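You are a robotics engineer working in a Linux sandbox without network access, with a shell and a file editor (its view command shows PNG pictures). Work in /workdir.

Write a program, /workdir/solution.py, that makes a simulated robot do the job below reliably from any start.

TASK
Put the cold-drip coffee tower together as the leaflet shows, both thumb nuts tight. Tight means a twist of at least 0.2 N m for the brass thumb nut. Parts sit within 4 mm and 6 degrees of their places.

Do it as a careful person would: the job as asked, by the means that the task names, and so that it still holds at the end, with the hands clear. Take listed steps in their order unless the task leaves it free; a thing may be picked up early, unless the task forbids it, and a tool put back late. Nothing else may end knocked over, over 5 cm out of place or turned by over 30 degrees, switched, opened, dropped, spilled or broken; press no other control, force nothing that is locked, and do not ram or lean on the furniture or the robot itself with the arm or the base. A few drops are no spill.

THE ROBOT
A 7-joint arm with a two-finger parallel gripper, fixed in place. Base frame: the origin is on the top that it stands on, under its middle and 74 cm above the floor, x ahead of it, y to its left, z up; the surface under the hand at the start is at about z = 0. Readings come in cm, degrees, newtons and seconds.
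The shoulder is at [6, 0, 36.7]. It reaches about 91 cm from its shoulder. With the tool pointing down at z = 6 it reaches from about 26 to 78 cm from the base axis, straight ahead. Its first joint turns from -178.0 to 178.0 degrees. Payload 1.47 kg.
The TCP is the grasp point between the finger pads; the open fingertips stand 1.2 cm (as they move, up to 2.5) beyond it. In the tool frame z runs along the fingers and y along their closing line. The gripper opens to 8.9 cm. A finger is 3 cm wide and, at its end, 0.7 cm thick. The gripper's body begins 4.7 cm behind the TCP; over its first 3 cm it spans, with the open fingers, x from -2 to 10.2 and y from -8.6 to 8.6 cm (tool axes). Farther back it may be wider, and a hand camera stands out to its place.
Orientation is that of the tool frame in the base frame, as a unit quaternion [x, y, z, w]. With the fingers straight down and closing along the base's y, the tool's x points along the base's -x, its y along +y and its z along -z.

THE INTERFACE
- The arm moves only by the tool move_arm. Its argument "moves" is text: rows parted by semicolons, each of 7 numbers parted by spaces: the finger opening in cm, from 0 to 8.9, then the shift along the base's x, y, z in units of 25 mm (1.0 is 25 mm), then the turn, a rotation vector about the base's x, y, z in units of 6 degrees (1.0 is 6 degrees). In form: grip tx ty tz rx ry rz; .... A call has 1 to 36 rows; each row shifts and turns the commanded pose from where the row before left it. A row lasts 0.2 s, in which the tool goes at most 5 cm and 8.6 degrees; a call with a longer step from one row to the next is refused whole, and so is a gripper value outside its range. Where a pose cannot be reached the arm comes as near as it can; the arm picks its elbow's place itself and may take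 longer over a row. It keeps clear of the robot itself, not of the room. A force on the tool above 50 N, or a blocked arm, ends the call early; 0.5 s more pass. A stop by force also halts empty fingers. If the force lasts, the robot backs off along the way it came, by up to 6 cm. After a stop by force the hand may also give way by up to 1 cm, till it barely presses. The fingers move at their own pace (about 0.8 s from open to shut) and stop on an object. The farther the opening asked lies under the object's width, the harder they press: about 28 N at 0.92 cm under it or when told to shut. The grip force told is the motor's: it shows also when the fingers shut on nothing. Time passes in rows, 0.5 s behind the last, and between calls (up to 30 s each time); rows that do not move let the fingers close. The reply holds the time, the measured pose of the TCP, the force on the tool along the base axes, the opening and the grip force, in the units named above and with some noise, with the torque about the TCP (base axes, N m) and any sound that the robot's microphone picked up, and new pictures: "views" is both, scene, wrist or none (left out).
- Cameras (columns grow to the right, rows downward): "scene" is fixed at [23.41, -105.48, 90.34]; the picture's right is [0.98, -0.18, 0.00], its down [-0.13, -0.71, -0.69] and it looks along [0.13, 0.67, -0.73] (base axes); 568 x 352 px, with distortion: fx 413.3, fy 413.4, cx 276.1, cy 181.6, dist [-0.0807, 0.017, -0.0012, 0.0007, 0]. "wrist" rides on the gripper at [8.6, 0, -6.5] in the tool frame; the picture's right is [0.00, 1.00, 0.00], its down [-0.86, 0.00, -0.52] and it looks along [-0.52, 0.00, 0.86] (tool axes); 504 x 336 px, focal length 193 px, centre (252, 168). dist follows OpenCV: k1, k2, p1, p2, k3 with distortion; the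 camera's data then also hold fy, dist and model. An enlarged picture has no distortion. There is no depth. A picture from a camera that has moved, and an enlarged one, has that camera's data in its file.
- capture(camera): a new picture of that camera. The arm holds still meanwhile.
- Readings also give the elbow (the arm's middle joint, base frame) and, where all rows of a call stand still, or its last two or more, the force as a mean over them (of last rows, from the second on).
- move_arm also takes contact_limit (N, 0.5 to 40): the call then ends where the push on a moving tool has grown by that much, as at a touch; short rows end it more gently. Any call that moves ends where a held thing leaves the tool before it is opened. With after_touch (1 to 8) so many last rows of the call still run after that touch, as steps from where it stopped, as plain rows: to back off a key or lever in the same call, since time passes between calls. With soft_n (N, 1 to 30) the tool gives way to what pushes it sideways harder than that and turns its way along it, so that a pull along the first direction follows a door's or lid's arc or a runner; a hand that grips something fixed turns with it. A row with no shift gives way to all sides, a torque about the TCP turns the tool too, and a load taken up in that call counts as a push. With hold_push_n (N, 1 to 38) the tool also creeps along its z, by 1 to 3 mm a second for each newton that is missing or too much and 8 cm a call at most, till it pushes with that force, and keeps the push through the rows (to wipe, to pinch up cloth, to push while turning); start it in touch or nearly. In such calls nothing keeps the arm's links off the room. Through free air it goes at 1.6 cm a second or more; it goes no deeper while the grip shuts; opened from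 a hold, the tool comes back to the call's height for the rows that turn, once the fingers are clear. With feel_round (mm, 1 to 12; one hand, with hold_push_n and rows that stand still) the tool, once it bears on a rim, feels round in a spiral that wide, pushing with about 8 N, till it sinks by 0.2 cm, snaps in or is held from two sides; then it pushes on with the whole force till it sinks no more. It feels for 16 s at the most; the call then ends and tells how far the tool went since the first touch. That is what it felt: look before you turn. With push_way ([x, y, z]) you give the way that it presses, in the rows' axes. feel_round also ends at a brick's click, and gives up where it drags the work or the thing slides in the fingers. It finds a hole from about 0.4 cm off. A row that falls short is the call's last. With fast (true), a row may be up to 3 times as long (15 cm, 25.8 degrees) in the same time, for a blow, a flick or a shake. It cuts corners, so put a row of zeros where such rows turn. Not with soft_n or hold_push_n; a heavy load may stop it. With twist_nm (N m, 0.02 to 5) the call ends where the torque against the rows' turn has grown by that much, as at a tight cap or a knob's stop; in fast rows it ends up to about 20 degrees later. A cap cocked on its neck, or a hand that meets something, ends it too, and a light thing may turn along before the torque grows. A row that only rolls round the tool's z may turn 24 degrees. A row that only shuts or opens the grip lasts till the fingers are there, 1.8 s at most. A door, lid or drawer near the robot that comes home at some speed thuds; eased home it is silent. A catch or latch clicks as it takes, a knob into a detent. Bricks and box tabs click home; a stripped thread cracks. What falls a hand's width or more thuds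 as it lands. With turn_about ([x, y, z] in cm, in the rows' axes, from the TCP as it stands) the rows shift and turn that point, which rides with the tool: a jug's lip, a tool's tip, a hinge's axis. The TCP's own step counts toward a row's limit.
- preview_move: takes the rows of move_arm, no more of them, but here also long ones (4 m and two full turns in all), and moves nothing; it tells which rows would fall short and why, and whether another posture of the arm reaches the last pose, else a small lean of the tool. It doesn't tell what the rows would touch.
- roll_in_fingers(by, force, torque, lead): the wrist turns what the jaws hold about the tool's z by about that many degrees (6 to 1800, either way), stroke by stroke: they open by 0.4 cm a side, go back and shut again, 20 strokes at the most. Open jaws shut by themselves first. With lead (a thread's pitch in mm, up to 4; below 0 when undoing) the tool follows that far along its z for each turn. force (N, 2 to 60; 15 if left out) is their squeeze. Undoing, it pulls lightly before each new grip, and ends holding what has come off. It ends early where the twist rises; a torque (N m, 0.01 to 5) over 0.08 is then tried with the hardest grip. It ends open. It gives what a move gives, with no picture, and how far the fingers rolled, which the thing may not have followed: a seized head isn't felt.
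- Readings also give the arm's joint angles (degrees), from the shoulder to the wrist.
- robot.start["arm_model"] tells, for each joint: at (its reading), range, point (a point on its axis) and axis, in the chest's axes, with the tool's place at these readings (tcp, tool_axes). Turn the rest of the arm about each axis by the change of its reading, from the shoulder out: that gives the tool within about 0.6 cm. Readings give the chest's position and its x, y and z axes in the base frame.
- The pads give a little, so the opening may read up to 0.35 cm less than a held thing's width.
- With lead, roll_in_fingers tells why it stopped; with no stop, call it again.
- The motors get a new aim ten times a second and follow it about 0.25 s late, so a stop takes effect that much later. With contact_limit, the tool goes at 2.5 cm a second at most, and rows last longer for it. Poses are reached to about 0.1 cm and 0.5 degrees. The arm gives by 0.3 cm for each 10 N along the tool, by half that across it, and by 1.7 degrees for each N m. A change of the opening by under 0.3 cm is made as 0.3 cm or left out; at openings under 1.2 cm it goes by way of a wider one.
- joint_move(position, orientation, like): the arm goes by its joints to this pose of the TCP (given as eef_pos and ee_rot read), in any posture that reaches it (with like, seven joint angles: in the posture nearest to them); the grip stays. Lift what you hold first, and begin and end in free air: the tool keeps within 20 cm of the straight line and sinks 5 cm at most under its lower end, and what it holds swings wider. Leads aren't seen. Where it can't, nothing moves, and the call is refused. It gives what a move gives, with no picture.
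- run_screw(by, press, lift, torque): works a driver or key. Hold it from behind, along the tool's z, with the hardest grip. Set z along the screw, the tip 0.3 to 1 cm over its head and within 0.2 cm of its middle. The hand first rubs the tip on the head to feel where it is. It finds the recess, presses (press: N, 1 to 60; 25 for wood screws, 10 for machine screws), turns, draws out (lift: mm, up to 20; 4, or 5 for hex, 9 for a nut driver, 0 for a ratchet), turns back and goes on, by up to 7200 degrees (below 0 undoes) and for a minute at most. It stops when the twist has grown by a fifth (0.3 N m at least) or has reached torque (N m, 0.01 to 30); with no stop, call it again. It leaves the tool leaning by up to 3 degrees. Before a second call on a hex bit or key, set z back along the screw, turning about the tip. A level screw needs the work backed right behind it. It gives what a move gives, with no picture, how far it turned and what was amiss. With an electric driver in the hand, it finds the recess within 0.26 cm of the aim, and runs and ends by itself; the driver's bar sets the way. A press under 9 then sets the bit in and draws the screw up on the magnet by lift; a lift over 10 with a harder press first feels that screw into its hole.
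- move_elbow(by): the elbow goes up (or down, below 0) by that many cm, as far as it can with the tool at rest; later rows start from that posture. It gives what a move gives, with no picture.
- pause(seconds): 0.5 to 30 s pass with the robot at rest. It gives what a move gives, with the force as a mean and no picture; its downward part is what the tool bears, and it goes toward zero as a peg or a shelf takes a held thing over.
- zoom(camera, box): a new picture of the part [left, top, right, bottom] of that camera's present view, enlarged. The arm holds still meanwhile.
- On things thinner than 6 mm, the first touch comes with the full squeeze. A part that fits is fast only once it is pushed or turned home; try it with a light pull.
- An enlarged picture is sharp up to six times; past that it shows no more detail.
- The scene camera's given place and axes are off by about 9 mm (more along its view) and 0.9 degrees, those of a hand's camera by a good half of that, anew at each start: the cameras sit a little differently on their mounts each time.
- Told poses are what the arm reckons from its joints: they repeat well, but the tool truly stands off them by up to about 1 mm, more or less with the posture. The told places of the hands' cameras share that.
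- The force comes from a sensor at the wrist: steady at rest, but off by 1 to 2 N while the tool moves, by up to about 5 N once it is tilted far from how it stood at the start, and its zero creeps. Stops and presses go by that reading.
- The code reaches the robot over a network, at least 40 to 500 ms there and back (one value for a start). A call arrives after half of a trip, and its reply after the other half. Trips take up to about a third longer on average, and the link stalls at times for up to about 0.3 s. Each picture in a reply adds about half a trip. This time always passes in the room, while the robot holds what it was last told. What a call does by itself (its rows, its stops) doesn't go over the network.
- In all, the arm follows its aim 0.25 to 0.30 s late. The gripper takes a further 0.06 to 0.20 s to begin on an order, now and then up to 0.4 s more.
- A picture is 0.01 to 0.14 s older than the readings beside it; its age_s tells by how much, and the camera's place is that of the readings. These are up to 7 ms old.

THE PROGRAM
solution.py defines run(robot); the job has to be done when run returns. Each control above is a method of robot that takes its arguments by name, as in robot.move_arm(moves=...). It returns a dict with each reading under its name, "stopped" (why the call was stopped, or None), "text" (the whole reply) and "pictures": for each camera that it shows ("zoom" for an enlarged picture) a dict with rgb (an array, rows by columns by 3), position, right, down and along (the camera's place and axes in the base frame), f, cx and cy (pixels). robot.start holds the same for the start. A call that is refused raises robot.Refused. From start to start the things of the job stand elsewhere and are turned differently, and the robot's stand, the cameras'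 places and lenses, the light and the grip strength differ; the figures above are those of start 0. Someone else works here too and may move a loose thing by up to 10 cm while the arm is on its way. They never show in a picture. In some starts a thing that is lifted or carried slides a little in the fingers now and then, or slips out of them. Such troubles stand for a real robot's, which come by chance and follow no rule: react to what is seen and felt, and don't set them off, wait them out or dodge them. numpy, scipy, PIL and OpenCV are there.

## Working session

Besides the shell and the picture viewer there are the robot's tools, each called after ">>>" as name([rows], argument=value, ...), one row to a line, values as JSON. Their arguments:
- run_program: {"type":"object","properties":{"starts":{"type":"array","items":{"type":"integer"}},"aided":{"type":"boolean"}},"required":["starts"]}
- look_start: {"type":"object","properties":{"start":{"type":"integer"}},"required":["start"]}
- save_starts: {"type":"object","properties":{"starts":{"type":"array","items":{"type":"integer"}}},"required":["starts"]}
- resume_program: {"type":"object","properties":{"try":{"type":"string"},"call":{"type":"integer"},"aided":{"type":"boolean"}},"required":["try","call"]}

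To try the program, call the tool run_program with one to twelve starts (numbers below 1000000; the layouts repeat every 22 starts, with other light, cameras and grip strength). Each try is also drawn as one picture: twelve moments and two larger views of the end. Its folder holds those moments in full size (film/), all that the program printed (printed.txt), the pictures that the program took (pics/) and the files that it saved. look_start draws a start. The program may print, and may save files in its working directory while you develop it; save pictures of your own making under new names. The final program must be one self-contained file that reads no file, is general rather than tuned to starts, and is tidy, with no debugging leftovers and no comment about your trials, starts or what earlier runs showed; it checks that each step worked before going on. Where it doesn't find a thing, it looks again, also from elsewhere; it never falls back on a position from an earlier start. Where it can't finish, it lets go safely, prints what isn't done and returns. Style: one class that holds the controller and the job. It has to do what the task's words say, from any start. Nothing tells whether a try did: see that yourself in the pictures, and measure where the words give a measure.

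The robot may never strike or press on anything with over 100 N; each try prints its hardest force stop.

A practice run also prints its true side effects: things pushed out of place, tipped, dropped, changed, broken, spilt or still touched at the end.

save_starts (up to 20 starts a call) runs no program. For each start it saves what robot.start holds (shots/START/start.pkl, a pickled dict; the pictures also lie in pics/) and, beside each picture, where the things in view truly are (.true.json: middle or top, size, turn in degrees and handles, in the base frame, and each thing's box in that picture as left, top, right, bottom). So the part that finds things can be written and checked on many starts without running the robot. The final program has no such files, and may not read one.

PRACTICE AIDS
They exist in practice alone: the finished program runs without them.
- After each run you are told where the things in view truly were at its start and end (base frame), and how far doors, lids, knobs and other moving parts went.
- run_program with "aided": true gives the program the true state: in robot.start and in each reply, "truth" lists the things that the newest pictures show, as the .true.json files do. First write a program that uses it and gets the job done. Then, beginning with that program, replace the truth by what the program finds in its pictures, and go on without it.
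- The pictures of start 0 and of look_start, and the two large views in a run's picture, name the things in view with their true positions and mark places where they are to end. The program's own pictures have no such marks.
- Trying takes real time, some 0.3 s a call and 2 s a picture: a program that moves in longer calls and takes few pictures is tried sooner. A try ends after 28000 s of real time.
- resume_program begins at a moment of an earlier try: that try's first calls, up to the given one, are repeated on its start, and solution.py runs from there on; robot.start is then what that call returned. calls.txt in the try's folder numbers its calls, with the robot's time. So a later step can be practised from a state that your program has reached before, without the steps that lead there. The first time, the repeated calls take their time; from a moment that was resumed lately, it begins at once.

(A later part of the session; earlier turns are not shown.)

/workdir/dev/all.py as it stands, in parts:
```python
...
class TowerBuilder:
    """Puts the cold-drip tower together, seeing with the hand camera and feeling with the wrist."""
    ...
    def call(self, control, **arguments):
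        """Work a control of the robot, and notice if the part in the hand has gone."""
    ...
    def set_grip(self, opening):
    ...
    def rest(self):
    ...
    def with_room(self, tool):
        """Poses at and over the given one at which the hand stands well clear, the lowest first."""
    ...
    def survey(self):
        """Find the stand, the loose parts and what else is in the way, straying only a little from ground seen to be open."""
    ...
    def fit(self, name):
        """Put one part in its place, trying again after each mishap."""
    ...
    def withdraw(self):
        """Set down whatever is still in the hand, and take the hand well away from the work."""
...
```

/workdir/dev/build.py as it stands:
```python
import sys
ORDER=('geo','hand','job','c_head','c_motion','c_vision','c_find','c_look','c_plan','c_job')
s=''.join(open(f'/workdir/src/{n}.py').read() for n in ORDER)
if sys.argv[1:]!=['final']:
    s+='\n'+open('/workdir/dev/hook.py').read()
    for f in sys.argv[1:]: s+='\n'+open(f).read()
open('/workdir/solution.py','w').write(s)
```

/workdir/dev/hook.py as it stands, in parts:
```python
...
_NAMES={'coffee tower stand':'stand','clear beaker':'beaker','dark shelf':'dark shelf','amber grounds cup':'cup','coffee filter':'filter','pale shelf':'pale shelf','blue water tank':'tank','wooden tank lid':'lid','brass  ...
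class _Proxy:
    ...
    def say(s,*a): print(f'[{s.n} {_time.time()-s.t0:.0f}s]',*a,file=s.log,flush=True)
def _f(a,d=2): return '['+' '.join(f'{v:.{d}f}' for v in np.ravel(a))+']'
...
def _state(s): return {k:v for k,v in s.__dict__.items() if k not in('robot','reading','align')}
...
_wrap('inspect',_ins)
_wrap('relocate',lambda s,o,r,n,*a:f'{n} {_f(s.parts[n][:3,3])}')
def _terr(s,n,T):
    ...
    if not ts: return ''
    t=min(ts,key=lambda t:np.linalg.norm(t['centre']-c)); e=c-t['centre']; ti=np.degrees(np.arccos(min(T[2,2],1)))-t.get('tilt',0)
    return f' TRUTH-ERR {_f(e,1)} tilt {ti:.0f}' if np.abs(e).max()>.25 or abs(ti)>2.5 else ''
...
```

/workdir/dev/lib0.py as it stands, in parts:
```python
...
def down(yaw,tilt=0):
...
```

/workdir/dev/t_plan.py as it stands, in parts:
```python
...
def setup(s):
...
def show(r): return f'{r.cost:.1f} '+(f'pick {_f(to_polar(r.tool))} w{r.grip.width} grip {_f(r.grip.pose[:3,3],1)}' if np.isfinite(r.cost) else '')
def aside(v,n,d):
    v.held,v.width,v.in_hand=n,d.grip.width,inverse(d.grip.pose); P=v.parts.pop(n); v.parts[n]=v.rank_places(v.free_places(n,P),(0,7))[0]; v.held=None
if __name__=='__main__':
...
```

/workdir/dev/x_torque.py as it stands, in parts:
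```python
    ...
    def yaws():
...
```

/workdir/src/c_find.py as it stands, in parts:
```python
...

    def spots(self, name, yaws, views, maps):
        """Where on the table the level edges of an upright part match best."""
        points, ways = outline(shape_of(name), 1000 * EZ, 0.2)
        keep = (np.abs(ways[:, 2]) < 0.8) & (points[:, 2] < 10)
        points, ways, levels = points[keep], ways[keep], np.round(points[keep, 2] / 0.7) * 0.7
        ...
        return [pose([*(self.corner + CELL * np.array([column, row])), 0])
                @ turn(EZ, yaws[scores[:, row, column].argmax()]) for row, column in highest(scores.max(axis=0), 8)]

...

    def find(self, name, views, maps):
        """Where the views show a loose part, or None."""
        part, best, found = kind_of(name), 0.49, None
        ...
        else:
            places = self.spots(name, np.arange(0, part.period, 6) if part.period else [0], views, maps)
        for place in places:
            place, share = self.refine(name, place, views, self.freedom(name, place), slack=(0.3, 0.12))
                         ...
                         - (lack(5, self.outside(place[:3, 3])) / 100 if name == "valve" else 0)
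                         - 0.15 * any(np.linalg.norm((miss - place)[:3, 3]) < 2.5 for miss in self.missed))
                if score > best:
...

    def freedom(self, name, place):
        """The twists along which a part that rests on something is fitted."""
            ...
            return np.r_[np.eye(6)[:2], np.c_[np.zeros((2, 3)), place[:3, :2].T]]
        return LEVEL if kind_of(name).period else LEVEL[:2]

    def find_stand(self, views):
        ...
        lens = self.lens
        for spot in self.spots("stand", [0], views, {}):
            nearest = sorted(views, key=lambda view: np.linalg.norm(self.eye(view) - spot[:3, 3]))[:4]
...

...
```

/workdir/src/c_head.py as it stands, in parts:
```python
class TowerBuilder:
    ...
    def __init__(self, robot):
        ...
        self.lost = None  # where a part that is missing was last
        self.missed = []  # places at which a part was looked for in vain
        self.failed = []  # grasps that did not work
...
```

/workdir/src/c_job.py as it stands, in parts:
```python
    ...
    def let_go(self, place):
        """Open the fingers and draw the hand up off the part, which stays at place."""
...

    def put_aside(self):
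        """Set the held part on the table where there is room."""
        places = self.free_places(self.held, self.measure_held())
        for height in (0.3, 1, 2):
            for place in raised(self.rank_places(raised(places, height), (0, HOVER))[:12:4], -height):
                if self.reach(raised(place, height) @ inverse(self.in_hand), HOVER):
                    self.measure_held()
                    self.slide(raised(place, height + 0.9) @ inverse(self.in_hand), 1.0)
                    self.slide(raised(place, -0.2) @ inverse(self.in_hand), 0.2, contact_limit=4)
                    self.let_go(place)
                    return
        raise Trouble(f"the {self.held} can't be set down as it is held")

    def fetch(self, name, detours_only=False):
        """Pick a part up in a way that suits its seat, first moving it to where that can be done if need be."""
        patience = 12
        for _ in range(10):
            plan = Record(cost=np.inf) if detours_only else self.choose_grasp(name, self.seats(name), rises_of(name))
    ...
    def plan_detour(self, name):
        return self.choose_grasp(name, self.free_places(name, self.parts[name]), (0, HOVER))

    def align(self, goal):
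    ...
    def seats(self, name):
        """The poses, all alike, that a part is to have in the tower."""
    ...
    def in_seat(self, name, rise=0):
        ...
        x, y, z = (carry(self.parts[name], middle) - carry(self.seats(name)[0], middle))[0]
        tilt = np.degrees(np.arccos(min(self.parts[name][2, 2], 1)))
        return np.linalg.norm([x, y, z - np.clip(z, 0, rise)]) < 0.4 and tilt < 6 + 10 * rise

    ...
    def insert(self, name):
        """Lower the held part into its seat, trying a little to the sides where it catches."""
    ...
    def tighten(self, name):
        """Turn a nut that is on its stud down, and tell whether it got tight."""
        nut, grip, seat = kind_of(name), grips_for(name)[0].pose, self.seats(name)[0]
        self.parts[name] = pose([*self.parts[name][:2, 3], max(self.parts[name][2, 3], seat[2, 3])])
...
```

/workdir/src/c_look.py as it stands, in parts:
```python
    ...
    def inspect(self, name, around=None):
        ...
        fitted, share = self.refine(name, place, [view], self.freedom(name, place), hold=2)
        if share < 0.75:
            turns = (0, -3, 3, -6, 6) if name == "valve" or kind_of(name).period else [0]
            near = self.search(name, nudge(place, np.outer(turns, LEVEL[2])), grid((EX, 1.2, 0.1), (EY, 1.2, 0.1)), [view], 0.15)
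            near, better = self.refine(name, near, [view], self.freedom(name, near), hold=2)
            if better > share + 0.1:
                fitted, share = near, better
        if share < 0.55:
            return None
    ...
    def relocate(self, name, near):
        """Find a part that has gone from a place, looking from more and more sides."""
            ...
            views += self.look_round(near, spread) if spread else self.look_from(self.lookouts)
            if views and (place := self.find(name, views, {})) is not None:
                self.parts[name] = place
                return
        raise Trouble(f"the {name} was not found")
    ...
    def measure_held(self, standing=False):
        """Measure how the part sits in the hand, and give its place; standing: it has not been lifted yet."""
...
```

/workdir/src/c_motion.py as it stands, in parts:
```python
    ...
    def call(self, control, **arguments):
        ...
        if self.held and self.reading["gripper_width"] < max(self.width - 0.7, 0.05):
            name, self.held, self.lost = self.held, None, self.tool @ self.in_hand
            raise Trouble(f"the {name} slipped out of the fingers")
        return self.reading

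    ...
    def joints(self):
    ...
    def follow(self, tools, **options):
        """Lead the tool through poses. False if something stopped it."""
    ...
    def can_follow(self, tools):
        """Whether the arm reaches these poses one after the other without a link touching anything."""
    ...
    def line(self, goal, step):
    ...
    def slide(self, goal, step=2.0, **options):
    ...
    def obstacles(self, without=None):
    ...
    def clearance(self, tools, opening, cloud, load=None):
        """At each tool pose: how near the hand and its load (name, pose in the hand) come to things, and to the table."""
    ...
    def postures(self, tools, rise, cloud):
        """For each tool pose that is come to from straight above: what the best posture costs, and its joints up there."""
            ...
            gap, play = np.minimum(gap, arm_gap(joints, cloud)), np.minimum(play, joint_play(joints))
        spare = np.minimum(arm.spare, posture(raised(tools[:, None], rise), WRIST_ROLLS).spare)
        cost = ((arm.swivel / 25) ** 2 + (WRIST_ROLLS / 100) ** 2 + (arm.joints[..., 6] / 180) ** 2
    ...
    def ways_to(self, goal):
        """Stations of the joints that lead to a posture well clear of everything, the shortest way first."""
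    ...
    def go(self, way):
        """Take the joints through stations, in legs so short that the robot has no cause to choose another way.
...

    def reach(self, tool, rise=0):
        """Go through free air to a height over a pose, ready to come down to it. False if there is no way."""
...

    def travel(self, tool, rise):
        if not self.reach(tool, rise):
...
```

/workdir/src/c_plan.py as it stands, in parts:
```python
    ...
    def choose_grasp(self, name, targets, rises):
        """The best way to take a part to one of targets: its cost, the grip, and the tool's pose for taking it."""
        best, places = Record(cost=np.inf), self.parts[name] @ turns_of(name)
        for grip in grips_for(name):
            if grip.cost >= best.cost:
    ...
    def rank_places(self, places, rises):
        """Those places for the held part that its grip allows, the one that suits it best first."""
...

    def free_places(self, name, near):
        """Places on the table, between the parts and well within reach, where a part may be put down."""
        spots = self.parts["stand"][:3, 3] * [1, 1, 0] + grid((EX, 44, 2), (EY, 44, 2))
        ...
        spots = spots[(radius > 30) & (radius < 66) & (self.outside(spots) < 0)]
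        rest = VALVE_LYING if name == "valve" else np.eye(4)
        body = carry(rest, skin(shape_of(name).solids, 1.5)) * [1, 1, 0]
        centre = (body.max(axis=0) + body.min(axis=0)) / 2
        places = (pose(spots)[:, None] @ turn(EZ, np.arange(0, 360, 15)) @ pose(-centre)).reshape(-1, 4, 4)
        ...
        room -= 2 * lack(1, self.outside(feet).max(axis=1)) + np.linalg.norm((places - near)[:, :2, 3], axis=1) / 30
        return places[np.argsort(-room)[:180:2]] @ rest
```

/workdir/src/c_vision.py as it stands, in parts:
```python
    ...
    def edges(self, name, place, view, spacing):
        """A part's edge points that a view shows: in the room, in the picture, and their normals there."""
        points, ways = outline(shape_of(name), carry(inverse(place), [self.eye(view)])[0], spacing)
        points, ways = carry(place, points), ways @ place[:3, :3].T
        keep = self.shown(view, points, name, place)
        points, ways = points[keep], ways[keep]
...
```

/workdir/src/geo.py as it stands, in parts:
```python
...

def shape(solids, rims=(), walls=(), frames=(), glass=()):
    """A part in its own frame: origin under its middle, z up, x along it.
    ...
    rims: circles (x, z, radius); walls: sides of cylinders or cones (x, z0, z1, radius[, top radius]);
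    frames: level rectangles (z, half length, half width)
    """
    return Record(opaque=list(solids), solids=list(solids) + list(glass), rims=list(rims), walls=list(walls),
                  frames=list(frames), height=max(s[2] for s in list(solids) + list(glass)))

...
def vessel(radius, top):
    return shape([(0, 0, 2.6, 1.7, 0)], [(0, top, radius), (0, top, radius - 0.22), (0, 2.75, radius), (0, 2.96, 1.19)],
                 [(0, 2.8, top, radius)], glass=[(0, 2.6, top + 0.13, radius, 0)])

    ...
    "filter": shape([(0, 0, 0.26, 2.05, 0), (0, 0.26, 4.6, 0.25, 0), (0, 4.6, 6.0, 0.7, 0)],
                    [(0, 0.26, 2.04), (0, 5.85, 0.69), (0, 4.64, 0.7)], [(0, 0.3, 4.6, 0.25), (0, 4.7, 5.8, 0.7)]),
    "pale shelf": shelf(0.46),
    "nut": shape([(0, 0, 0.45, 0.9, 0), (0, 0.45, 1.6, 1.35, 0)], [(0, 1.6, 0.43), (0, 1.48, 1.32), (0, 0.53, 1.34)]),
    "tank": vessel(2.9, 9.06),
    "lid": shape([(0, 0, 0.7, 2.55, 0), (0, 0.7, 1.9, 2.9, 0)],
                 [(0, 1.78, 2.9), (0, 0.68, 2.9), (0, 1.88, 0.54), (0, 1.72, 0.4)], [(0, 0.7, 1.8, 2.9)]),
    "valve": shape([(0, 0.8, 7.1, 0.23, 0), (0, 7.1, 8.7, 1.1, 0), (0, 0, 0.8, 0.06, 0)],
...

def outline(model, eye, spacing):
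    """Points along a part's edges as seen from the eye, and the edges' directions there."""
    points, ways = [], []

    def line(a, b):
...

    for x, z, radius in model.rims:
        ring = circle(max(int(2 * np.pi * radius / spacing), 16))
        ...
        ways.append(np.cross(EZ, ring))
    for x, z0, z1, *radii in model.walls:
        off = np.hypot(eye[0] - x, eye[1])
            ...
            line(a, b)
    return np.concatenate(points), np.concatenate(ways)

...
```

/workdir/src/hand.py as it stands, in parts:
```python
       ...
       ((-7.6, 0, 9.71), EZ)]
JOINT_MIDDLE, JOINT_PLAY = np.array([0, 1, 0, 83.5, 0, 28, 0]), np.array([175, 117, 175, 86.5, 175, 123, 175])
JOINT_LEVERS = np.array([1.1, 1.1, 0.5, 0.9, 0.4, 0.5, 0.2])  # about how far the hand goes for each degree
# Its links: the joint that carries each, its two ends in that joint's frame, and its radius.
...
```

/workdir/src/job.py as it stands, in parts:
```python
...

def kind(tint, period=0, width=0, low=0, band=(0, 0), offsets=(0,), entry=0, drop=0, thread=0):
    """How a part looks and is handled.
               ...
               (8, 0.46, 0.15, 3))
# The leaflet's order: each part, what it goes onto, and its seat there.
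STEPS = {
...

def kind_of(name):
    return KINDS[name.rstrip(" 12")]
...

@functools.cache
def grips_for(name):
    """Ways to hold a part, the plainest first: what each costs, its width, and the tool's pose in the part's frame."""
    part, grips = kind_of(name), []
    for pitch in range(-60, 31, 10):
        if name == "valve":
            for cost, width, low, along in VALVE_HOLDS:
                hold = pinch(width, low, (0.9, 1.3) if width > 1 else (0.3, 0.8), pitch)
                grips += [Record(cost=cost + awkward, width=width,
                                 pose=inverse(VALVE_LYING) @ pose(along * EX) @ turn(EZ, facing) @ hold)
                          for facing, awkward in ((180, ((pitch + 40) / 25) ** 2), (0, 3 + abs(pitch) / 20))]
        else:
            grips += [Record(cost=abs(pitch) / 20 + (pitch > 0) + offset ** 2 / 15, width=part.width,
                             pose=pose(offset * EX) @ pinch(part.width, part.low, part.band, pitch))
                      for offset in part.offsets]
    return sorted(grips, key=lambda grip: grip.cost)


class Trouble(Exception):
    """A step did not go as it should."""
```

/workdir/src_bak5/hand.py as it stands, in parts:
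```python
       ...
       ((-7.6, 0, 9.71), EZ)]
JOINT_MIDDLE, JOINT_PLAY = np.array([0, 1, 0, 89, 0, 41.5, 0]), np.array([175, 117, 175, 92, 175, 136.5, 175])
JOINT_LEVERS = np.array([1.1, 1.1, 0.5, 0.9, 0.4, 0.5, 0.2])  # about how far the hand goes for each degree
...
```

View /workdir/v/a.png

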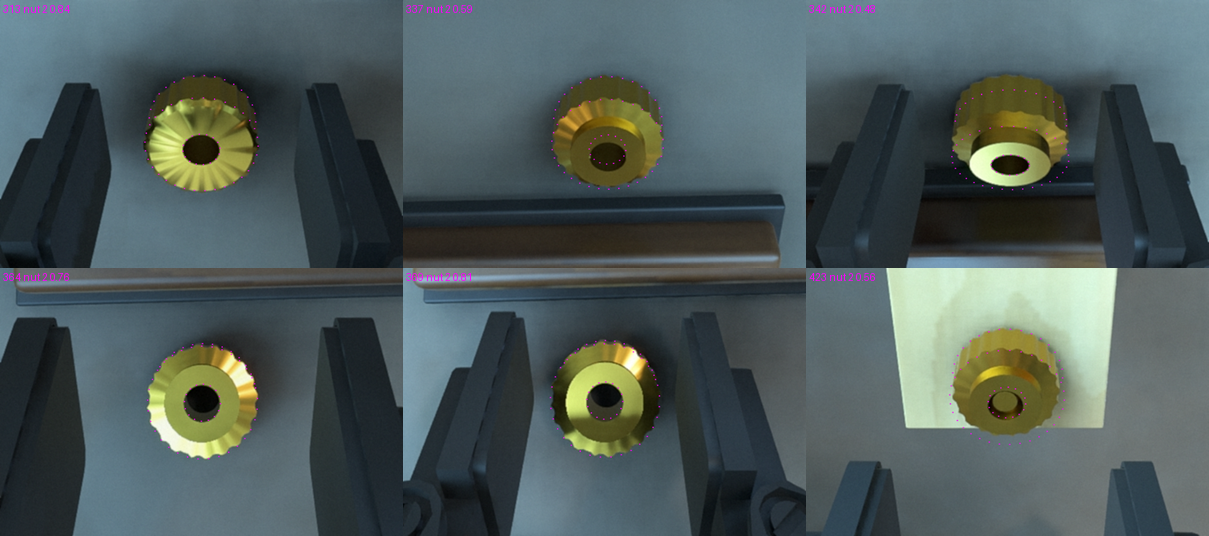

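```bash
cd /workdir && python3 - <<'EOF'
def sub(path, old, new):
    s=open(path).read(); assert s.count(old)==1,(path,old,s.count(old)); open(path,'w').write(s.replace(old,new))
# shapes
sub('src/geo.py','''def shape(solids, rims=(), walls=(), frames=(), glass=()):''','''def shape(solids, rims=(), walls=(), frames=(), glass=(), under=((), ())):''')
sub('src/geo.py','''    frames: level rectangles (z, half length, half width)
''','''    frames: level rectangles (z, half length, half width); under: the rims and walls that show once it has fallen over
''')
sub('src/geo.py','''frames=list(frames), height=''','''frames=list(frames), under=under, height=''')
sub('src/geo.py','''glass=[(0, 2.6, top + 0.13, radius, 0)])''','''glass=[(0, 2.6, top + 0.13, radius, 0)],
                 under=([(0, 0.03, 1.68), (0, 0, 1.19)], [(0, 0.1, 2.5, 1.7)]))''')
sub('src/geo.py','''[(0, 0.3, 4.6, 0.25), (0, 4.7, 5.8, 0.7)]),''','''[(0, 0.3, 4.6, 0.25), (0, 4.7, 5.8, 0.7)],
                    under=([(0, 0, 2.04)], [])),''')
sub('src/geo.py','''[(0, 1.6, 0.43), (0, 1.48, 1.32), (0, 0.53, 1.34)]),''','''[(0, 1.6, 0.43), (0, 1.48, 1.32), (0, 0.53, 1.34)],
                 under=([(0, 0, 0.89), (0, 0, 0.43)], [(0, 0.5, 1.5, 1.35), (0, 0, 0.45, 0.9)])),''')
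sub('src/geo.py','''[(0, 0.7, 1.8, 2.9)]),''','''[(0, 0.7, 1.8, 2.9)],
                 under=([(0, 0.03, 2.53), (0, 0, 0.4)], [])),''')
sub('src/geo.py','''def outline(model, eye, spacing):
    """Points along a part's edges as seen from the eye, and the edges' directions there."""
    points, ways = [], []
''','''def tilt_of(place):
    return np.degrees(np.arccos(np.clip(place[2, 2], -1, 1)))


def outline(model, place, eye, spacing):
    """Points along the edges of a part at a place as seen from the eye, and the edges' directions there."""
    points, ways, eye = [], [], carry(inverse(place), [eye])[0]
    more_rims, more_walls = model.under if tilt_of(place) > 45 else ((), ())
''')
sub('src/geo.py','for x, z, radius in model.rims:','for x, z, radius in [*model.rims, *more_rims]:')
sub('src/geo.py','for x, z0, z1, *radii in model.walls:','for x, z0, z1, *radii in [*model.walls, *more_walls]:')
sub('src/geo.py','    return np.concatenate(points), np.concatenate(ways)','    return carry(place, np.concatenate(points)), np.concatenate(ways) @ place[:3, :3].T')
sub('src/c_vision.py','''        points, ways = outline(shape_of(name), carry(inverse(place), [self.eye(view)])[0], spacing)
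        points, ways = carry(place, points), ways @ place[:3, :3].T
''','''        points, ways = outline(shape_of(name), place, self.eye(view), spacing)
''')

# kinds and grips
s=open('src/job.py').read()
a=s.index('def kind(tint'); b=s.index('# The leaflet')
s=s[:a]+'''def kind(tint, period=0, width=0, low=0, band=(0, 0), offsets=(0,), entry=0, drop=0, thread=0, tilts=(0,)):
    """How a part looks and is handled.

    tint: its colour against the table; period: the turn after which it looks the same, 0 if round;
    width: between the pads; low: the pads' lowest point; band: the heights by which they hold it;
    offsets: where along it they may do so; entry: how far over its seat it first meets the tower;
    drop: how far over its seat it is let go, where the hand has no room farther down;
    thread: how far over its seat it stays till it is screwed down;
    tilts: those at which it can rest on the table, the usual one first
    """
    return Record(tint=np.array(tint), period=period, width=width, low=low, band=band, offsets=offsets,
                  entry=entry, drop=drop, thread=thread, tilts=tilts)


ALONG_SHELF = (0, -1.3, 1.3, -2.65, 2.65, -4.5, 4.5, -6.5, 6.5)
KINDS = {
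    "stand": kind((-0.3, 0.2, -0.1), 180),
    "beaker": kind((0.2, -0.14, 0.06), 0, 5.8, 3.8, (3.8, 6.8), entry=0.4, tilts=(0, 90)),
    "dark shelf": kind((-0.37, 0.23, -0.13), 180, 5.6, 0.25, (0, 1.4), ALONG_SHELF, 12.8, 1.0),
    "cup": kind((-0.37, 0.35, -0.55), 0, 5.0, 4.4, (4.4, 7.4), entry=2.6, tilts=(0, 73, 90, 180)),
    "filter": kind((0.37, -0.05, 0.04), 0, 1.4, 4.75, (4.5, 6.0), entry=4.5, tilts=(0, 103)),
    "pale shelf": kind((0.47, 0.13, -0.12), 180, 5.6, 0.25, (0, 1.4), ALONG_SHELF, 2.8),
    "nut": kind((0.15, 0.17, -0.62), 0, 2.7, 0.35, (0.45, 1.6), entry=1.4, drop=0.8, thread=0.8, tilts=(0, 90, 180)),
    "tank": kind((-0.3, -0.4, 0.38), 0, 5.8, 6.0, (6.0, 9.2), entry=2.6, tilts=(0, 90, 180)),
    "lid": kind((-0.33, 0.22, -0.11), 0, 5.8, 0.8, (0.7, 1.9), entry=0.7, tilts=(0, 90, 180)),
    "valve": kind((-0.3, 0.15, -0.47), entry=7.1, drop=2.2, tilts=(82.5,)),
    "holder": kind((0.55, 0.12, -0.11), 90),
}
LEAD = 1.25  # of the studs' thread, in mm
KNOB = 7.9  # from the valve's tip to the middle of its knob
# The lying valve is held by its knob or its needle: cost, width, the pads' lowest point, band, distance from the tip.
VALVE_HOLDS = [(cost, width, low, (0.9, 1.3) if width > 1 else (0.3, 0.8), along) for cost, width, low, along in (
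    (0, 2.2, 0.2, 8), (3, 2.2, 0.55, 8), (2, 2.2, 0.2, 8.5), (4, 2.2, 0.2, 9), (6, 0.46, 0.15, 5), (8, 0.46, 0.15, 3))]
'''+s[b:]
a=s.index('@functools.cache\ndef grips_for'); b=s.index('class Trouble')
s=s[:a]+'''@functools.cache
def resting(name, tilt):
    """The pose of a tilted part that just touches the table."""
    return raised(turn(EY, tilt), -carry(turn(EY, tilt), skin(shape_of(name).solids, 0.15))[:, 2].min())


def rest_of(name, place):
    return min(kind_of(name).tilts, key=lambda tilt: abs(tilt - tilt_of(place)))


def holds_on(name, tilt):
    """Where a part that rests at a tilt can be held: cost, width, the pads' lowest point, band, place along the table."""
    part, (_, bottom, top, _, _) = kind_of(name), shape_of(name).solids[-1]
    if name == "valve":
        return VALVE_HOLDS
    if tilt == 0:
        return [(offset ** 2 / 15, part.width, part.low, part.band, offset) for offset in part.offsets]
    if tilt == 180:
        return [(0, part.width, max(top - bottom - 2.6, 0.2), (0, top - bottom), 0)]
    middles = carry(resting(name, tilt), np.outer(np.unique([max(top - 1.8, (bottom + top) / 2), (bottom + top) / 2]), EZ))
    return [(cost + abs(x - middles[-1, 0]) / 2, part.width, max(z - under, 0.2), (z - 0.2, z + 0.2), x)
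            for x, _, z in middles for cost, under in ((0, 1.3), (2, 0.7))]


@functools.cache
def grips_for(name, tilt):
    """Ways to hold a resting part, the plainest first: what each costs, its width, and the tool's pose in the part's frame."""
    grips, body = [], skin(shape_of(name).solids, 0.5)
    for (cost, width, low, band, along), pitch in itertools.product(holds_on(name, tilt), range(-60, 41, 10)):
        facings = {180: ((pitch + 40) / 25) ** 2, 0: 3 + abs(pitch) / 20} if tilt % 180 else {0: abs(pitch) / 20 + (pitch > 0)}
        for facing, awkward in facings.items():
            tool = inverse(resting(name, tilt)) @ pose(along * EX) @ turn(EZ, facing) @ pinch(width, low, band, pitch)
            if min(depth_in(solid, carry(inverse(tool), body)).min() for solid in HAND_SOLIDS) > 0.3:
                grips.append(Record(cost=cost + awkward, width=width, pose=tool))
    return sorted(grips, key=lambda grip: grip.cost)


def releases_of(name):
    """Poses over the table in which a part may be let go, the most upright and the lowest first.

    A flat part that is let go on a slant drops onto its foot.
    """
    tilts = {*kind_of(name).tilts, *((35, 55, 70) if 180 in kind_of(name).tilts and shape_of(name).height < 2 else ())}
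    choices = sorted(itertools.product(tilts, (0.3, 1, 2, 3)), key=lambda choice: choice[0] / 30 + choice[1])
    return [raised(resting(name, tilt), height) for tilt, height in choices]


'''+s[b:]
open('src/job.py','w').write(s)
sub('src/job.py','''def kind_of(name):''','''def kind_of(name):''')

# finder
s=open('src/c_find.py').read()
sub('src/c_find.py','''    def spots(self, name, yaws, views, maps):
        """Where on the table the level edges of an upright part match best."""
        points, ways = outline(shape_of(name), 1000 * EZ, 0.2)
''','''    def spots(self, name, rest, yaws, views, maps):
        """Where on the table the level edges of a resting part match best."""
        points, ways = outline(shape_of(name), rest, 1000 * EZ, 0.2)
''')
sub('src/c_find.py','''                @ turn(EZ, yaws[scores[:, row, column].argmax()]) for row, column in highest(scores.max(axis=0), 8)]''',
'''                @ turn(EZ, yaws[scores[:, row, column].argmax()]) @ rest for row, column in highest(scores.max(axis=0), 8)]''')
sub('src/c_find.py','''    def find(self, name, views, maps):
        """Where the views show a loose part, or None."""''','''    def find(self, name, views, maps, tilts=(0,)):
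        """Where the views show a loose part, resting at one of the tilts, or None."""''')
sub('src/c_find.py','''            places = self.spots(name, np.arange(0, part.period, 6) if part.period else [0], views, maps)
''','''            places = [place for tilt in tilts for place in self.spots(
                name, resting(name, tilt), np.arange(0, 360 if tilt % 180 else max(part.period, 1), 6), views, maps)]
''')
sub('src/c_find.py','''                         - 0.15 * any(''','''                         - 0.1 * (name not in self.fallen and rest_of(name, place) != part.tilts[0])
                         - 0.15 * any(''')
sub('src/c_find.py','return LEVEL if kind_of(name).period else LEVEL[:2]','return LEVEL if kind_of(name).period or rest_of(name, place) % 180 else LEVEL[:2]')
sub('src/c_find.py','self.spots("stand", [0], views, {})','self.spots("stand", np.eye(4), [0], views, {})')
sub('src/c_head.py','''        self.missed = []''','''        self.fallen = set()  # the parts that may have fallen over
        self.missed = []''')
sub('src/c_head.py','''            name, self.held, self.lost = self.held, None, self.tool @ self.in_hand
''','''''') if False else None
sub('src/c_motion.py','''            name, self.held, self.lost = self.held, None, self.tool @ self.in_hand
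''','''            name, self.held, self.lost = self.held, None, self.tool @ self.in_hand
            self.fallen.add(name)
''')
sub('src/c_look.py','''(place := self.find(name, views, {})) is not None:
                self.parts[name] = place
                return''','''(place := self.find(name, views, {}, kind_of(name).tilts)) is not None:
                self.parts[name] = place
                return''')
sub('src/c_look.py','''        if share < 0.75:
            turns = (0, -3, 3, -6, 6) if name == "valve" or kind_of(name).period else [0]
            near = self.search(name, nudge(place, np.outer(turns, LEVEL[2])), grid((EX, 1.2, 0.1), (EY, 1.2, 0.1)), [view], 0.15)
            near, better = self.refine(name, near, [view], self.freedom(name, near), hold=2)
            if better > share + 0.1:
                fitted, share = near, better
''','''        guesses = [(place, 0.1)] * (share < 0.75)
        if name in self.fallen and around is None:
            guesses += [(other, 0.03) for other in other_rests(name, place)]
        for guess, margin in guesses:
            turns = (0, -3, 3, -6, 6) if len(self.freedom(name, guess)) > 2 else [0]
            near = self.search(name, nudge(guess, np.outer(turns, LEVEL[2])), grid((EX, 1.2, 0.1), (EY, 1.2, 0.1)), [view], 0.15)
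            near, better = self.refine(name, near, [view], self.freedom(name, near), hold=2)
            if better > share + margin:
                fitted, share = near, better
''')
sub('src/job.py','''def holds_on(''','''def other_rests(name, place):
    """Poses that are easily taken for that of a part on the table: turned end for end, or lying at another tilt."""
    tilt, middle = rest_of(name, place), pose(shape_of(name).height / 2 * EZ)
    ground = place @ inverse(resting(name, tilt))
    rests = [ground @ turn(EZ, facing) @ resting(name, other) for other in kind_of(name).tilts
             for facing in ((0, 180) if other % 180 else (0,))
             if bool(other % 180) == bool(tilt % 180) and (other, facing) != (tilt, 0)]
    return [pose(((place - rest) @ middle)[:3, 3] * [1, 1, 0]) @ rest for rest in rests]


def holds_on(''')

# planning
sub('src/c_plan.py','for grip in grips_for(name):','for grip in grips_for(name, rest_of(name, self.parts[name])):')
sub('src/c_plan.py','''    def free_places(self, name, near):
        """Places on the table, between the parts and well within reach, where a part may be put down."""''','''    def free_places(self, name, near, release):
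        """Places over the table, between the parts and well within reach, where a part may be let go in a pose."""''')
sub('src/c_plan.py','''        rest = VALVE_LYING if name == "valve" else np.eye(4)
        body = carry(rest, skin(shape_of(name).solids, 1.5)) * [1, 1, 0]
''','''        body = carry(release, skin(shape_of(name).solids, 1.5)) * [1, 1, 0]
''')
sub('src/c_plan.py','''        return places[np.argsort(-room)[:180:2]] @ rest
''','''        places = places[np.argsort(-room)[:180:2]] @ release
        return np.concatenate([places, places @ turn(EZ, 180)]) if release[2, 2] < 1 and name != "valve" else places
''')
sub('src/c_job.py','grips_for(name)[0].pose','grips_for(name, 0)[0].pose')
sub('src/c_job.py','''        return self.choose_grasp(name, self.free_places(name, self.parts[name]), (0, HOVER))
''','''        """The best way to take a part to a free place, setting it as nearly upright as can be."""
        for release in releases_of(name):
            plan = self.choose_grasp(name, self.free_places(name, self.parts[name], release), (0, HOVER))
            if np.isfinite(plan.cost):
                break
        return plan
''')
s=open('src/c_job.py').read()
a=s.index('    def put_aside('); b=s.index('    def fetch(')
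s=s[:a]+'''    def put_aside(self):
        """Set the held part on the table where there is room, as nearly upright as its grip allows."""
        name, near = self.held, self.measure_held()
        for choice, release in enumerate(releases_of(name)):
            for place in self.rank_places(self.free_places(name, near, release), (0, HOVER))[:12:4]:
                if self.reach(place @ inverse(self.in_hand), HOVER):
                    self.measure_held()
                    self.slide(raised(place, 0.9) @ inverse(self.in_hand), 1.0)
                    self.slide(raised(place, -0.5) @ inverse(self.in_hand), 0.2, contact_limit=4)
                    self.let_go(raised(place, -0.3))
                    if choice:
                        self.fallen.add(name)
                        self.relocate(name, place)
                    return
        raise Trouble(f"the {name} can't be set down as it is held")

'''+s[b:]
open('src/c_job.py','w').write(s)
sub('src/c_job.py','''        tilt = np.degrees(np.arccos(min(self.parts[name][2, 2], 1)))
        return np.linalg.norm([x, y, z - np.clip(z, 0, rise)]) < 0.4 and tilt < 6 + 10 * rise''','''        return np.linalg.norm([x, y, z - np.clip(z, 0, rise)]) < 0.4 and tilt_of(self.parts[name]) < 6 + 10 * rise''')

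# true limits below, tighter ones where the arm goes by its joints
sub('src/hand.py','np.array([0, 1, 0, 83.5, 0, 28, 0]), np.array([175, 117, 175, 86.5, 175, 123, 175])','np.array([0, 1, 0, 89, 0, 41.5, 0]), np.array([175, 117, 175, 92, 175, 136.5, 175])')
sub('src/c_motion.py','''        spare = np.minimum(arm.spare,''','''        play = np.minimum(play, 2 * (FOLD_LIMITS - joints[..., [3, 5]]).min(axis=-1))
        spare = np.minimum(arm.spare,''')
sub('src/hand.py','''JOINT_LEVERS =''','''FOLD_LIMITS = np.array([171, 152])  # of the elbow and the wrist, where the arm goes by its joints
JOINT_LEVERS =''')
s=open('src/c_motion.py').read()
a=s.index('    def reach(self'); b=s.index('    def travel(')
s=s[:a]+'''    def climb(self):
        """Lift the tool in rows, up or away from the robot, if there is room for that."""
        outward = unit((self.aim[:3, 3] - SHOULDER) * [1, 1, 0])
        for by in (7 * EZ, 5 * (EZ + outward), 6 * outward):
            tools = self.line(pose(by) @ self.aim, 1.5)
            gap = self.clearance(tools, self.reading["gripper_width"], self.obstacles(), self.load)[0]
            if tools[-1, 2, 3] < 55 and gap.min() > min(gap[0], 0.8) - 0.1 and self.can_follow(tools):
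                return self.follow(tools)
        return False

    def reach(self, tool, rise=0):
        """Go through free air to a height over a pose, ready to come down to it. False if there is no way."""
        (cost, joints), stuck = self.postures(tool[None], rise, self.obstacles()), 0
        for _ in range(8 * bool(np.isfinite(cost[0]))):
            before, way = self.joints, next(itertools.islice(self.ways_to(joints[0]), stuck, None), None)
            if way is None or stuck > 1:
                if self.aim[2, 3] > 40 and not stuck or not self.climb():
                    break
            elif self.go(way) or (np.allclose(self.aim, raised(tool, rise), atol=0.1) and self.can_follow(self.line(tool, 2))):
                return True
            stuck = stuck + 1 if np.allclose(self.joints, before, atol=3) else 0
        return False

'''+s[b:]
open('src/c_motion.py','w').write(s)
sub('dev/t_plan.py','v.free_places(n,P)','v.free_places(n,P,releases_of(n)[0])')
sub('dev/hook.py',"ti=np.degrees(np.arccos(min(T[2,2],1)))-t.get('tilt',0)","ti=tilt_of(T)-t.get('tilt',0)")
sub('dev/hook.py',"""f'{n} {_f(s.parts[n][:3,3])}')""","""f'{n} {_f(s.parts[n][:3,3],1)} tilt {tilt_of(s.parts[n]):.0f}{_terr(s,n,s.parts[n])}')""")
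EOF
python3 dev/build.py && python3 dev/undefined.py; cat > /tmp/t.py <<'EOF'
import sys; sys.path.insert(0,'/workdir/dev')
from t_plan import *
from t_plan import _f
v=setup(6); base=dict(v.parts)
for n in ('beaker','cup','filter','nut 1','tank','lid'):
    for tilt in kind_of(n).tilts[1:]:
        for yaw in ((20,200,110) if tilt%180 else (0,)):
            v.parts=dict(base); v.parts[n]=pose([50,12,0])@turn(EZ,yaw)@resting(n,tilt)
            for k in STEPS:
                if k==n: break
                v.parts[k]=v.seats(k)[0]
            t=time.time(); d=v.choose_grasp(n,v.seats(n),rises_of(n)); t1=time.time(); 
            for i,r in enumerate(releases_of(n)):
                p=v.choose_grasp(n,v.free_places(n,v.parts[n],r),(0,HOVER))
                if np.isfinite(p.cost): break
            print(n,tilt,yaw,len(grips_for(n,tilt)),'direct %.1f'%d.cost,'| release',i,'tilt %.0f z %.1f'%(tilt_of(r),r[2,3]-resting(n,round(tilt_of(r)))[2,3]),show(p),'%.0fs %.0fs'%(t1-t,time.time()-t1),flush=True)
EOF
python3 /tmp/t.py
```

```text
undefined set()
unused top {'run'}
unused methods set()
unknown self. set()
beaker 90 20 86 direct 4.4 | release 0 tilt 0 z 0.3 3.0 pick [51 15 4 16 43 -166] w5.8 grip [-1.4 -0.0 5.4] 1s 1s
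beaker 90 200 86 direct 6.6 | release 0 tilt 0 z 0.3 5.7 pick [40 15 4 -23 -12 -173] w5.8 grip [-1.1 0.0 5.2] 2s 2s
beaker 90 110 86 direct 4.5 | release 0 tilt 0 z 0.3 2.4 pick [45 22 4 -41 -9 -96] w5.8 grip [-1.4 -0.0 5.4] 1s 1s
cup 73 20 88 direct 4.2 | release 0 tilt 0 z 0.3 2.1 pick [52 15 4 27 26 -158] w5.0 grip [-1.2 -0.0 6.5] 1s 1s
cup 73 200 88 direct 3.5 | release 0 tilt 0 z 0.3 3.2 pick [40 15 5 -8 -21 11] w5.0 grip [-1.2 -0.0 6.5] 1s 1s
cup 73 110 88 direct 4.7 | release 0 tilt 0 z 0.3 1.6 pick [45 23 5 -44 -19 -116] w5.0 grip [-1.3 -0.0 6.5] 2s 1s
cup 90 20 87 direct 3.7 | release 0 tilt 0 z 0.3 2.9 pick [52 15 4 8 31 -172] w5.0 grip [-1.5 -0.0 6.1] 1s 1s
cup 90 200 87 direct 3.1 | release 0 tilt 0 z 0.3 4.5 pick [39 15 4 -8 -31 8] w5.0 grip [-1.5 -0.0 6.1] 1s 1s
cup 90 110 87 direct 3.4 | release 0 tilt 0 z 0.3 2.4 pick [45 23 4 -41 -8 -97] w5.0 grip [-1.5 -0.0 6.1] 1s 1s
cup 180 0 11 direct inf | release 3 tilt 73 z 0.3 5.4 pick [46 15 5 40 -6 -99] w5.0 grip [-0.4 0.0 2.4] 1s 4s
filter 103 20 44 direct inf | release 0 tilt 0 z 0.3 8.3 pick [51 16 3 -2 30 4] w1.4 grip [-2.3 0.0 5.1] 2s 1s
filter 103 200 44 direct inf | release 0 tilt 0 z 0.3 10.1 pick [40 15 3 2 -20 -175] w1.4 grip [-2.2 0.0 5.0] 1s 1s
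filter 103 110 44 direct inf | release 0 tilt 0 z 0.3 2.7 pick [46 23 3 -50 2 -93] w1.4 grip [-2.3 -0.0 5.5] 2s 0s
nut 1 90 20 44 direct 12.5 | release 1 tilt 0 z 1.0 7.3 pick [47 15 3 -2 20 5] w2.7 grip [-1.7 0.0 1.6] 2s 2s
nut 1 90 200 44 direct 13.5 | release 1 tilt 0 z 1.0 10.2 pick [44 15 3 2 -20 -175] w2.7 grip [-1.7 0.0 1.6] 2s 2s
nut 1 90 110 44 direct 11.0 | release 1 tilt 0 z 1.0 6.5 pick [46 17 3 -20 -1 93] w2.7 grip [-1.7 0.0 1.6] 2s 2s
nut 1 180 0 11 direct inf | release 13 tilt 90 z 1.0 4.7 pick [46 14 3 44 23 118] w2.7 grip [0.8 0.0 -1.4] 1s 11s
tank 90 20 85 direct 2.6 | release 0 tilt 0 z 0.3 2.7 pick [53 15 4 19 32 -169] w5.8 grip [-1.3 -0.0 7.8] 0s 1s
tank 90 200 85 direct 2.7 | release 0 tilt 0 z 0.3 3.5 pick [38 15 4 -10 -21 7] w5.8 grip [-1.2 -0.0 7.8] 1s 1s
tank 90 110 85 direct 2.4 | release 0 tilt 0 z 0.3 2.4 pick [45 25 4 -41 -6 -99] w5.8 grip [-1.4 -0.0 7.8] 0s 1s
tank 180 0 11 direct inf | release 4 tilt 90 z 0.3 2.9 pick [46 15 7 19 -7 -111] w5.8 grip [-0.2 0.0 2.7] 1s 4s
lid 90 20 44 direct 4.4 | release 1 tilt 0 z 1.0 7.1 pick [47 15 4 21 23 9] w5.8 grip [-1.2 0.0 1.8] 1s 3s
lid 90 200 44 direct 5.7 | release 1 tilt 0 z 1.0 8.3 pick [44 15 4 -10 -21 -173] w5.8 grip [-1.2 0.0 1.8] 1s 3s
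lid 90 110 44 direct 5.0 | release 1 tilt 0 z 1.0 5.4 pick [45 18 5 -60 -2 -88] w5.8 grip [-1.7 -0.0 1.9] 1s 3s
lid 180 0 11 direct inf | release 6 tilt 70 z 0.3 6.0 pick [46 15 3 36 18 -63] w5.8 grip [-0.3 0.0 -1.0] 1s 7s
```

```bash
cd /workdir && cat >> dev/hook.py <<'EOF'
_fd=TowerBuilder.find
def _find(s,name,views,maps,*a):
    r=_fd(s,name,views,maps,*a)
    if a:
        vs=[Record(**{**v.__dict__,'image':cv2.imencode('.png',v.image.astype(np.uint8))[1],'fields':{}}) for v in views]
        _pk.dump(dict(name=name,place=r,views=vs,state=_state(s),truth=s.robot.truth),open(f'find_{s.robot.n:04d}_{name.replace(" ","")}.pkl','wb'))
    return r
TowerBuilder.find=_find
EOF
cat > dev/x_drop.py <<'EOF'
# experiment: let each part fall once
_take=TowerBuilder.take; _dropped=set()
def _take2(s,name,plan):
    r=_take(s,name,plan)
    if r and name not in _dropped and name in ('beaker','cup','filter','nut 1','nut 2','tank','lid'):
        _dropped.add(name); rng=np.random.default_rng(int(abs(s.tool[0,3])*1000))
        place=s.free_places(name,s.measure_held(),np.eye(4))[0]; h,t=rng.uniform(8,22),rng.uniform(0,60)
        for k in range(6):
            tool=raised(place,h+3*k)@turn(EZ,rng.uniform(0,360))@turn(EY,t)@inverse(s.in_hand)
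            if len(s.with_room(tool)) and s.reach(s.with_room(tool)[0]): break
        s.rest(); at=s.tool@s.in_hand; w=s.width; s.held=None; s.set_grip(w+1.5); s.call('pause',seconds=3); s.robot.capture(camera='scene')
        ts=[t for t in s.robot.truth if _NAMES.get(t['name'])==name.rstrip(' 12') and t['centre'][2]<20]
        s.robot.say('DROP',name,_f(at[:3,3],0),f'tilt {tilt_of(at):.0f} ->',[(t['centre'],t.get('tilt',0)) for t in ts])
        s.lost=at; s.fallen.add(name); raise Trouble('dropped')
    return r
TowerBuilder.take=_take2
def _build(s):
    if not s.parts: s.survey()
    for name in STEPS:
        if name not in s.done and name!='valve' and STEPS[name][0] in ['stand',*s.done]:
            try: s.fit(name); s.done.append(name)
            except Trouble: s.withdraw()
TowerBuilder.build=_build
EOF
python3 dev/build.py dev/x_drop.py
```

```text
(no output)
```

>>> run_program(starts=[6,18,19], aided=true)

```text
start 6: the program ran to its end; ended at 4078 s after 2518 calls; force stops 0; side effects: drip beaker broken; drip tank broken; drip nut1 was dropped, not set down; drip nut0 was dropped, not set down; drip cup was dropped, not set down; picture: runs/028_start6/film.png
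truly, at the start (base frame, cm): coffee tower stand middle [39.2, -6.0, 12.1], turned 135.0 degrees; clear beaker middle [55.1, -13.4, 3.4], turned -49.0 degrees; dark shelf middle [55.0, -33.2, 0.7], turned -54.0 degrees; amber grounds cup middle [66.0, -22.1, 3.7], turned -108.0 degrees; coffee filter middle [63.7, -6.8, 3.0], turned 19.0 degrees; pale shelf middle [25.9, 12.7, 0.7], turned 105.0 degrees; blue water tank middle [27.6, 32.2, 4.6], turned -47.0 degrees; wooden tank lid middle [16.0, 25.6, 1.0], turned -17.0 degrees; brass drip valve middle [25.6, -15.3, 0.7], turned 10.0 degrees; brass thumb nut middle [53.4, -0.3, 0.8], turned 18.0 degrees; brass thumb nut middle [36.9, 16.7, 0.8], turned -26.0 degrees; wooden valve holder middle [32.9, 23.0, 2.0], turned 140.0 degrees; tall bamboo post middle [-1.4, 37.5, 9.4], turned 140.0 degrees; red strainer middle [7.4, 44.2, 2.5], turned 135.0 degrees
truly, at the end (base frame, cm): coffee tower stand middle [39.2, -6.0, 12.1], turned 135.0 degrees; dark shelf middle [39.3, -6.0, 12.1], turned -45.0 degrees; amber grounds cup middle [39.3, -6.0, 13.9], turned 72.0 degrees; coffee filter middle [57.8, -5.3, 1.3], turned 106.0 degrees; pale shelf middle [39.2, -5.9, 22.1], turned 135.0 degrees; blue water tank middle [403.5, -264.0, -6071.8], turned 110.0 degrees; wooden tank lid middle [16.0, 25.6, 1.0], turned -17.0 degrees; brass drip valve middle [25.6, -15.3, 0.7], turned 10.0 degrees; brass thumb nut middle [52.5, 3.3, 1.4], turned -146.0 degrees; brass thumb nut middle [39.2, 13.5, 1.4], turned -119.0 degrees
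Trying again: dropped.
Trying again: the beaker was not found.
Trying again: the beaker was not found.
Trying again: the beaker was not found.
Trying again: the beaker was not found.
Trying again: the beaker was not found.
Trying again: dropped.
Trying again: dropped.
Trying again: the filter was not found.
Trying again: the filter was not found.
Trying again: the filter was not found.
Trying again: the filter was not found.
Trying again: the filter was not found.
Trying again: dropped.
Trying again: the nut 1 was not found.
Trying again: the nut 1 was not found.
Trying again: the nut 1 was not found.
Trying again: the nut 1 was not found.
Trying again: the nut 1 was not found.
Trying again: dropped.
Trying again: the nut 2 was not found.
Trying again: the nut 2 was not found.
Trying again: the nut 2 was not found.
Trying again: the nut 2 was not found.
Trying again: the nut 2 was not found.
Trying again: dropped.
Trying again: the tank was not found.
Trying again: the tank was not found.
Trying again: the tank was not found.
Trying again: the tank was not found.
Trying again: the tank was not found.
Not done: beaker, filter, nut 1, nut 2, tank, lid, valve.

start 18: the program ran to its end; ended at 2667 s after 1727 calls; force stops 0; side effects: drip tank broken; drip beaker was dropped, not set down; drip nut0 was dropped, not set down; drip cup was dropped, not set down; drip nut1 was dropped, not set down; picture: runs/028_start18/film.png
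truly, at the start (base frame, cm): coffee tower stand middle [39.6, -6.3, 12.1], turned 66.0 degrees; clear beaker middle [71.6, -14.2, 3.4], turned 87.0 degrees; dark shelf middle [52.4, -24.5, 0.7], turned -60.0 degrees; amber grounds cup middle [59.6, -13.5, 3.7], turned 131.0 degrees; coffee filter middle [58.8, 1.0, 3.0], turned 67.0 degrees; pale shelf middle [20.5, 16.2, 0.7], turned 115.0 degrees; blue water tank middle [35.1, 9.8, 4.6], turned -132.0 degrees; wooden tank lid middle [25.2, 29.5, 1.0], turned -152.0 degrees; brass drip valve middle [41.1, 19.1, 0.7], turned 154.0 degrees; brass thumb nut middle [62.0, -34.8, 0.8], turned 82.0 degrees; brass thumb nut middle [43.4, 11.1, 0.8], turned -58.0 degrees; wooden valve holder middle [32.9, 23.0, 2.0], turned 140.0 degrees
truly, at the end (base frame, cm): coffee tower stand middle [39.6, -6.3, 12.1], turned 66.0 degrees; clear beaker middle [39.6, -6.2, 5.8], turned 137.0 degrees; dark shelf middle [39.6, -6.2, 12.1], turned 66.0 degrees; amber grounds cup middle [66.7, -10.3, 2.7], turned 95.0 degrees; coffee filter middle [58.8, 1.0, 3.0], turned 67.0 degrees; pale shelf middle [39.6, -6.3, 22.1], turned 66.0 degrees; blue water tank middle [400.5, -265.3, -6069.5], turned 9.0 degrees; wooden tank lid middle [25.2, 29.5, 1.0], turned -152.0 degrees; brass drip valve middle [41.1, 19.1, 0.7], turned 154.0 degrees; brass thumb nut middle [67.9, -55.6, 1.4], turned -102.0 degrees; brass thumb nut middle [47.8, 12.4, 1.3], turned 74.0 degrees
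Trying again: dropped.
Trying again: dropped.
Trying again: the cup was not found.
Trying again: the cup was not found.
Trying again: the cup was not found.
Trying again: the cup was not found.
Trying again: the cup was not found.
Trying again: dropped.
Trying again: the nut 1 was not found.
Trying again: the nut 1 was not found.
Trying again: the nut 1 was not found.
Trying again: the nut 1 was not found.
Trying again: the nut 1 was not found.
Trying again: dropped.
Trying again: there is no way to take the nut 2.
Trying again: there is no way to take the nut 2.
Trying again: there is no way to take the nut 2.
Trying again: there is no way to take the nut 2.
Trying again: there is no way to take the nut 2.
Trying again: dropped.
Trying again: the tank was not found.
Trying again: the tank was not found.
Trying again: the tank was not found.
Trying again: the tank was not found.
Trying again: the tank was not found.
Not done: cup, filter, nut 1, nut 2, tank, lid, valve.

start 19: the program ran to its end; ended at 3103 s after 2066 calls; force stops 0; side effects: drip cup was dropped, not set down; drip tank was dropped, not set down; drip nut1 was dropped, not set down; picture: runs/028_start19/film.png
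truly, at the start (base frame, cm): coffee tower stand middle [40.8, 25.3, 12.1], turned -77.0 degrees; clear beaker middle [62.5, 31.1, 3.4], turned 87.0 degrees; dark shelf middle [69.4, 9.1, 0.7], turned -7.0 degrees; amber grounds cup middle [60.3, 20.2, 3.7], turned 147.0 degrees; coffee filter middle [77.5, 36.9, 3.0], turned -87.0 degrees; pale shelf middle [23.0, 8.7, 0.7], turned -179.0 degrees; blue water tank middle [47.6, 3.8, 4.6], turned -86.0 degrees; wooden tank lid middle [24.1, 21.7, 1.0], turned -122.0 degrees; brass drip valve middle [25.4, 36.2, 0.7], turned -4.0 degrees; brass thumb nut middle [74.0, 18.8, 0.8], turned 175.0 degrees; brass thumb nut middle [54.1, 5.8, 0.8], turned 75.0 degrees; wooden valve holder middle [17.0, 34.5, 2.0], turned -175.0 degrees
truly, at the end (base frame, cm): coffee tower stand middle [40.8, 25.3, 12.1], turned -77.0 degrees; clear beaker middle [52.9, 32.2, 2.9], turned 95.0 degrees; dark shelf middle [40.8, 25.4, 12.1], turned 103.0 degrees; amber grounds cup middle [40.8, 25.4, 13.9], turned 125.0 degrees; coffee filter middle [56.5, 23.6, 1.3], turned 128.0 degrees; pale shelf middle [40.9, 25.4, 22.1], turned -77.0 degrees; blue water tank middle [53.8, -0.2, 3.5], turned -115.0 degrees; wooden tank lid middle [24.1, 21.7, 1.0], turned -122.0 degrees; brass drip valve middle [25.4, 36.2, 0.7], turned -4.0 degrees; brass thumb nut middle [64.8, 21.2, 1.4], turned -149.0 degrees; brass thumb nut middle [60.2, 5.7, 1.4], turned -33.0 degrees
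Trying again: dropped.
Trying again: the beaker was not found.
Trying again: the beaker was not found.
Trying again: the beaker was not found.
Trying again: the beaker was not found.
Trying again: the beaker was not found.
Trying again: dropped.
Trying again: dropped.
Trying again: there is no way to take the filter.
Trying again: there is no way to take the filter.
Trying again: there is no way to take the filter.
Trying again: there is no way to take the filter.
Trying again: there is no way to take the filter.
Trying again: dropped.
Trying again: the nut 1 was not found.
Trying again: the nut 1 was not found.
Trying again: the nut 1 was not found.
Trying again: the nut 1 was not found.
Trying again: the nut 1 was not found.
Trying again: dropped.
Trying again: the nut 2 was not found.
Trying again: the nut 2 was not found.
Trying again: the nut 2 was not found.
Trying again: the nut 2 was not found.
Trying again: the nut 2 was not found.
Trying again: dropped.
Trying again: the tank was not found.
Trying again: the tank was not found.
Trying again: the tank was not found.
Trying again: the tank was not found.
Trying again: the tank was not found.
Not done: beaker, filter, nut 1, nut 2, tank, lid, valve.
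```

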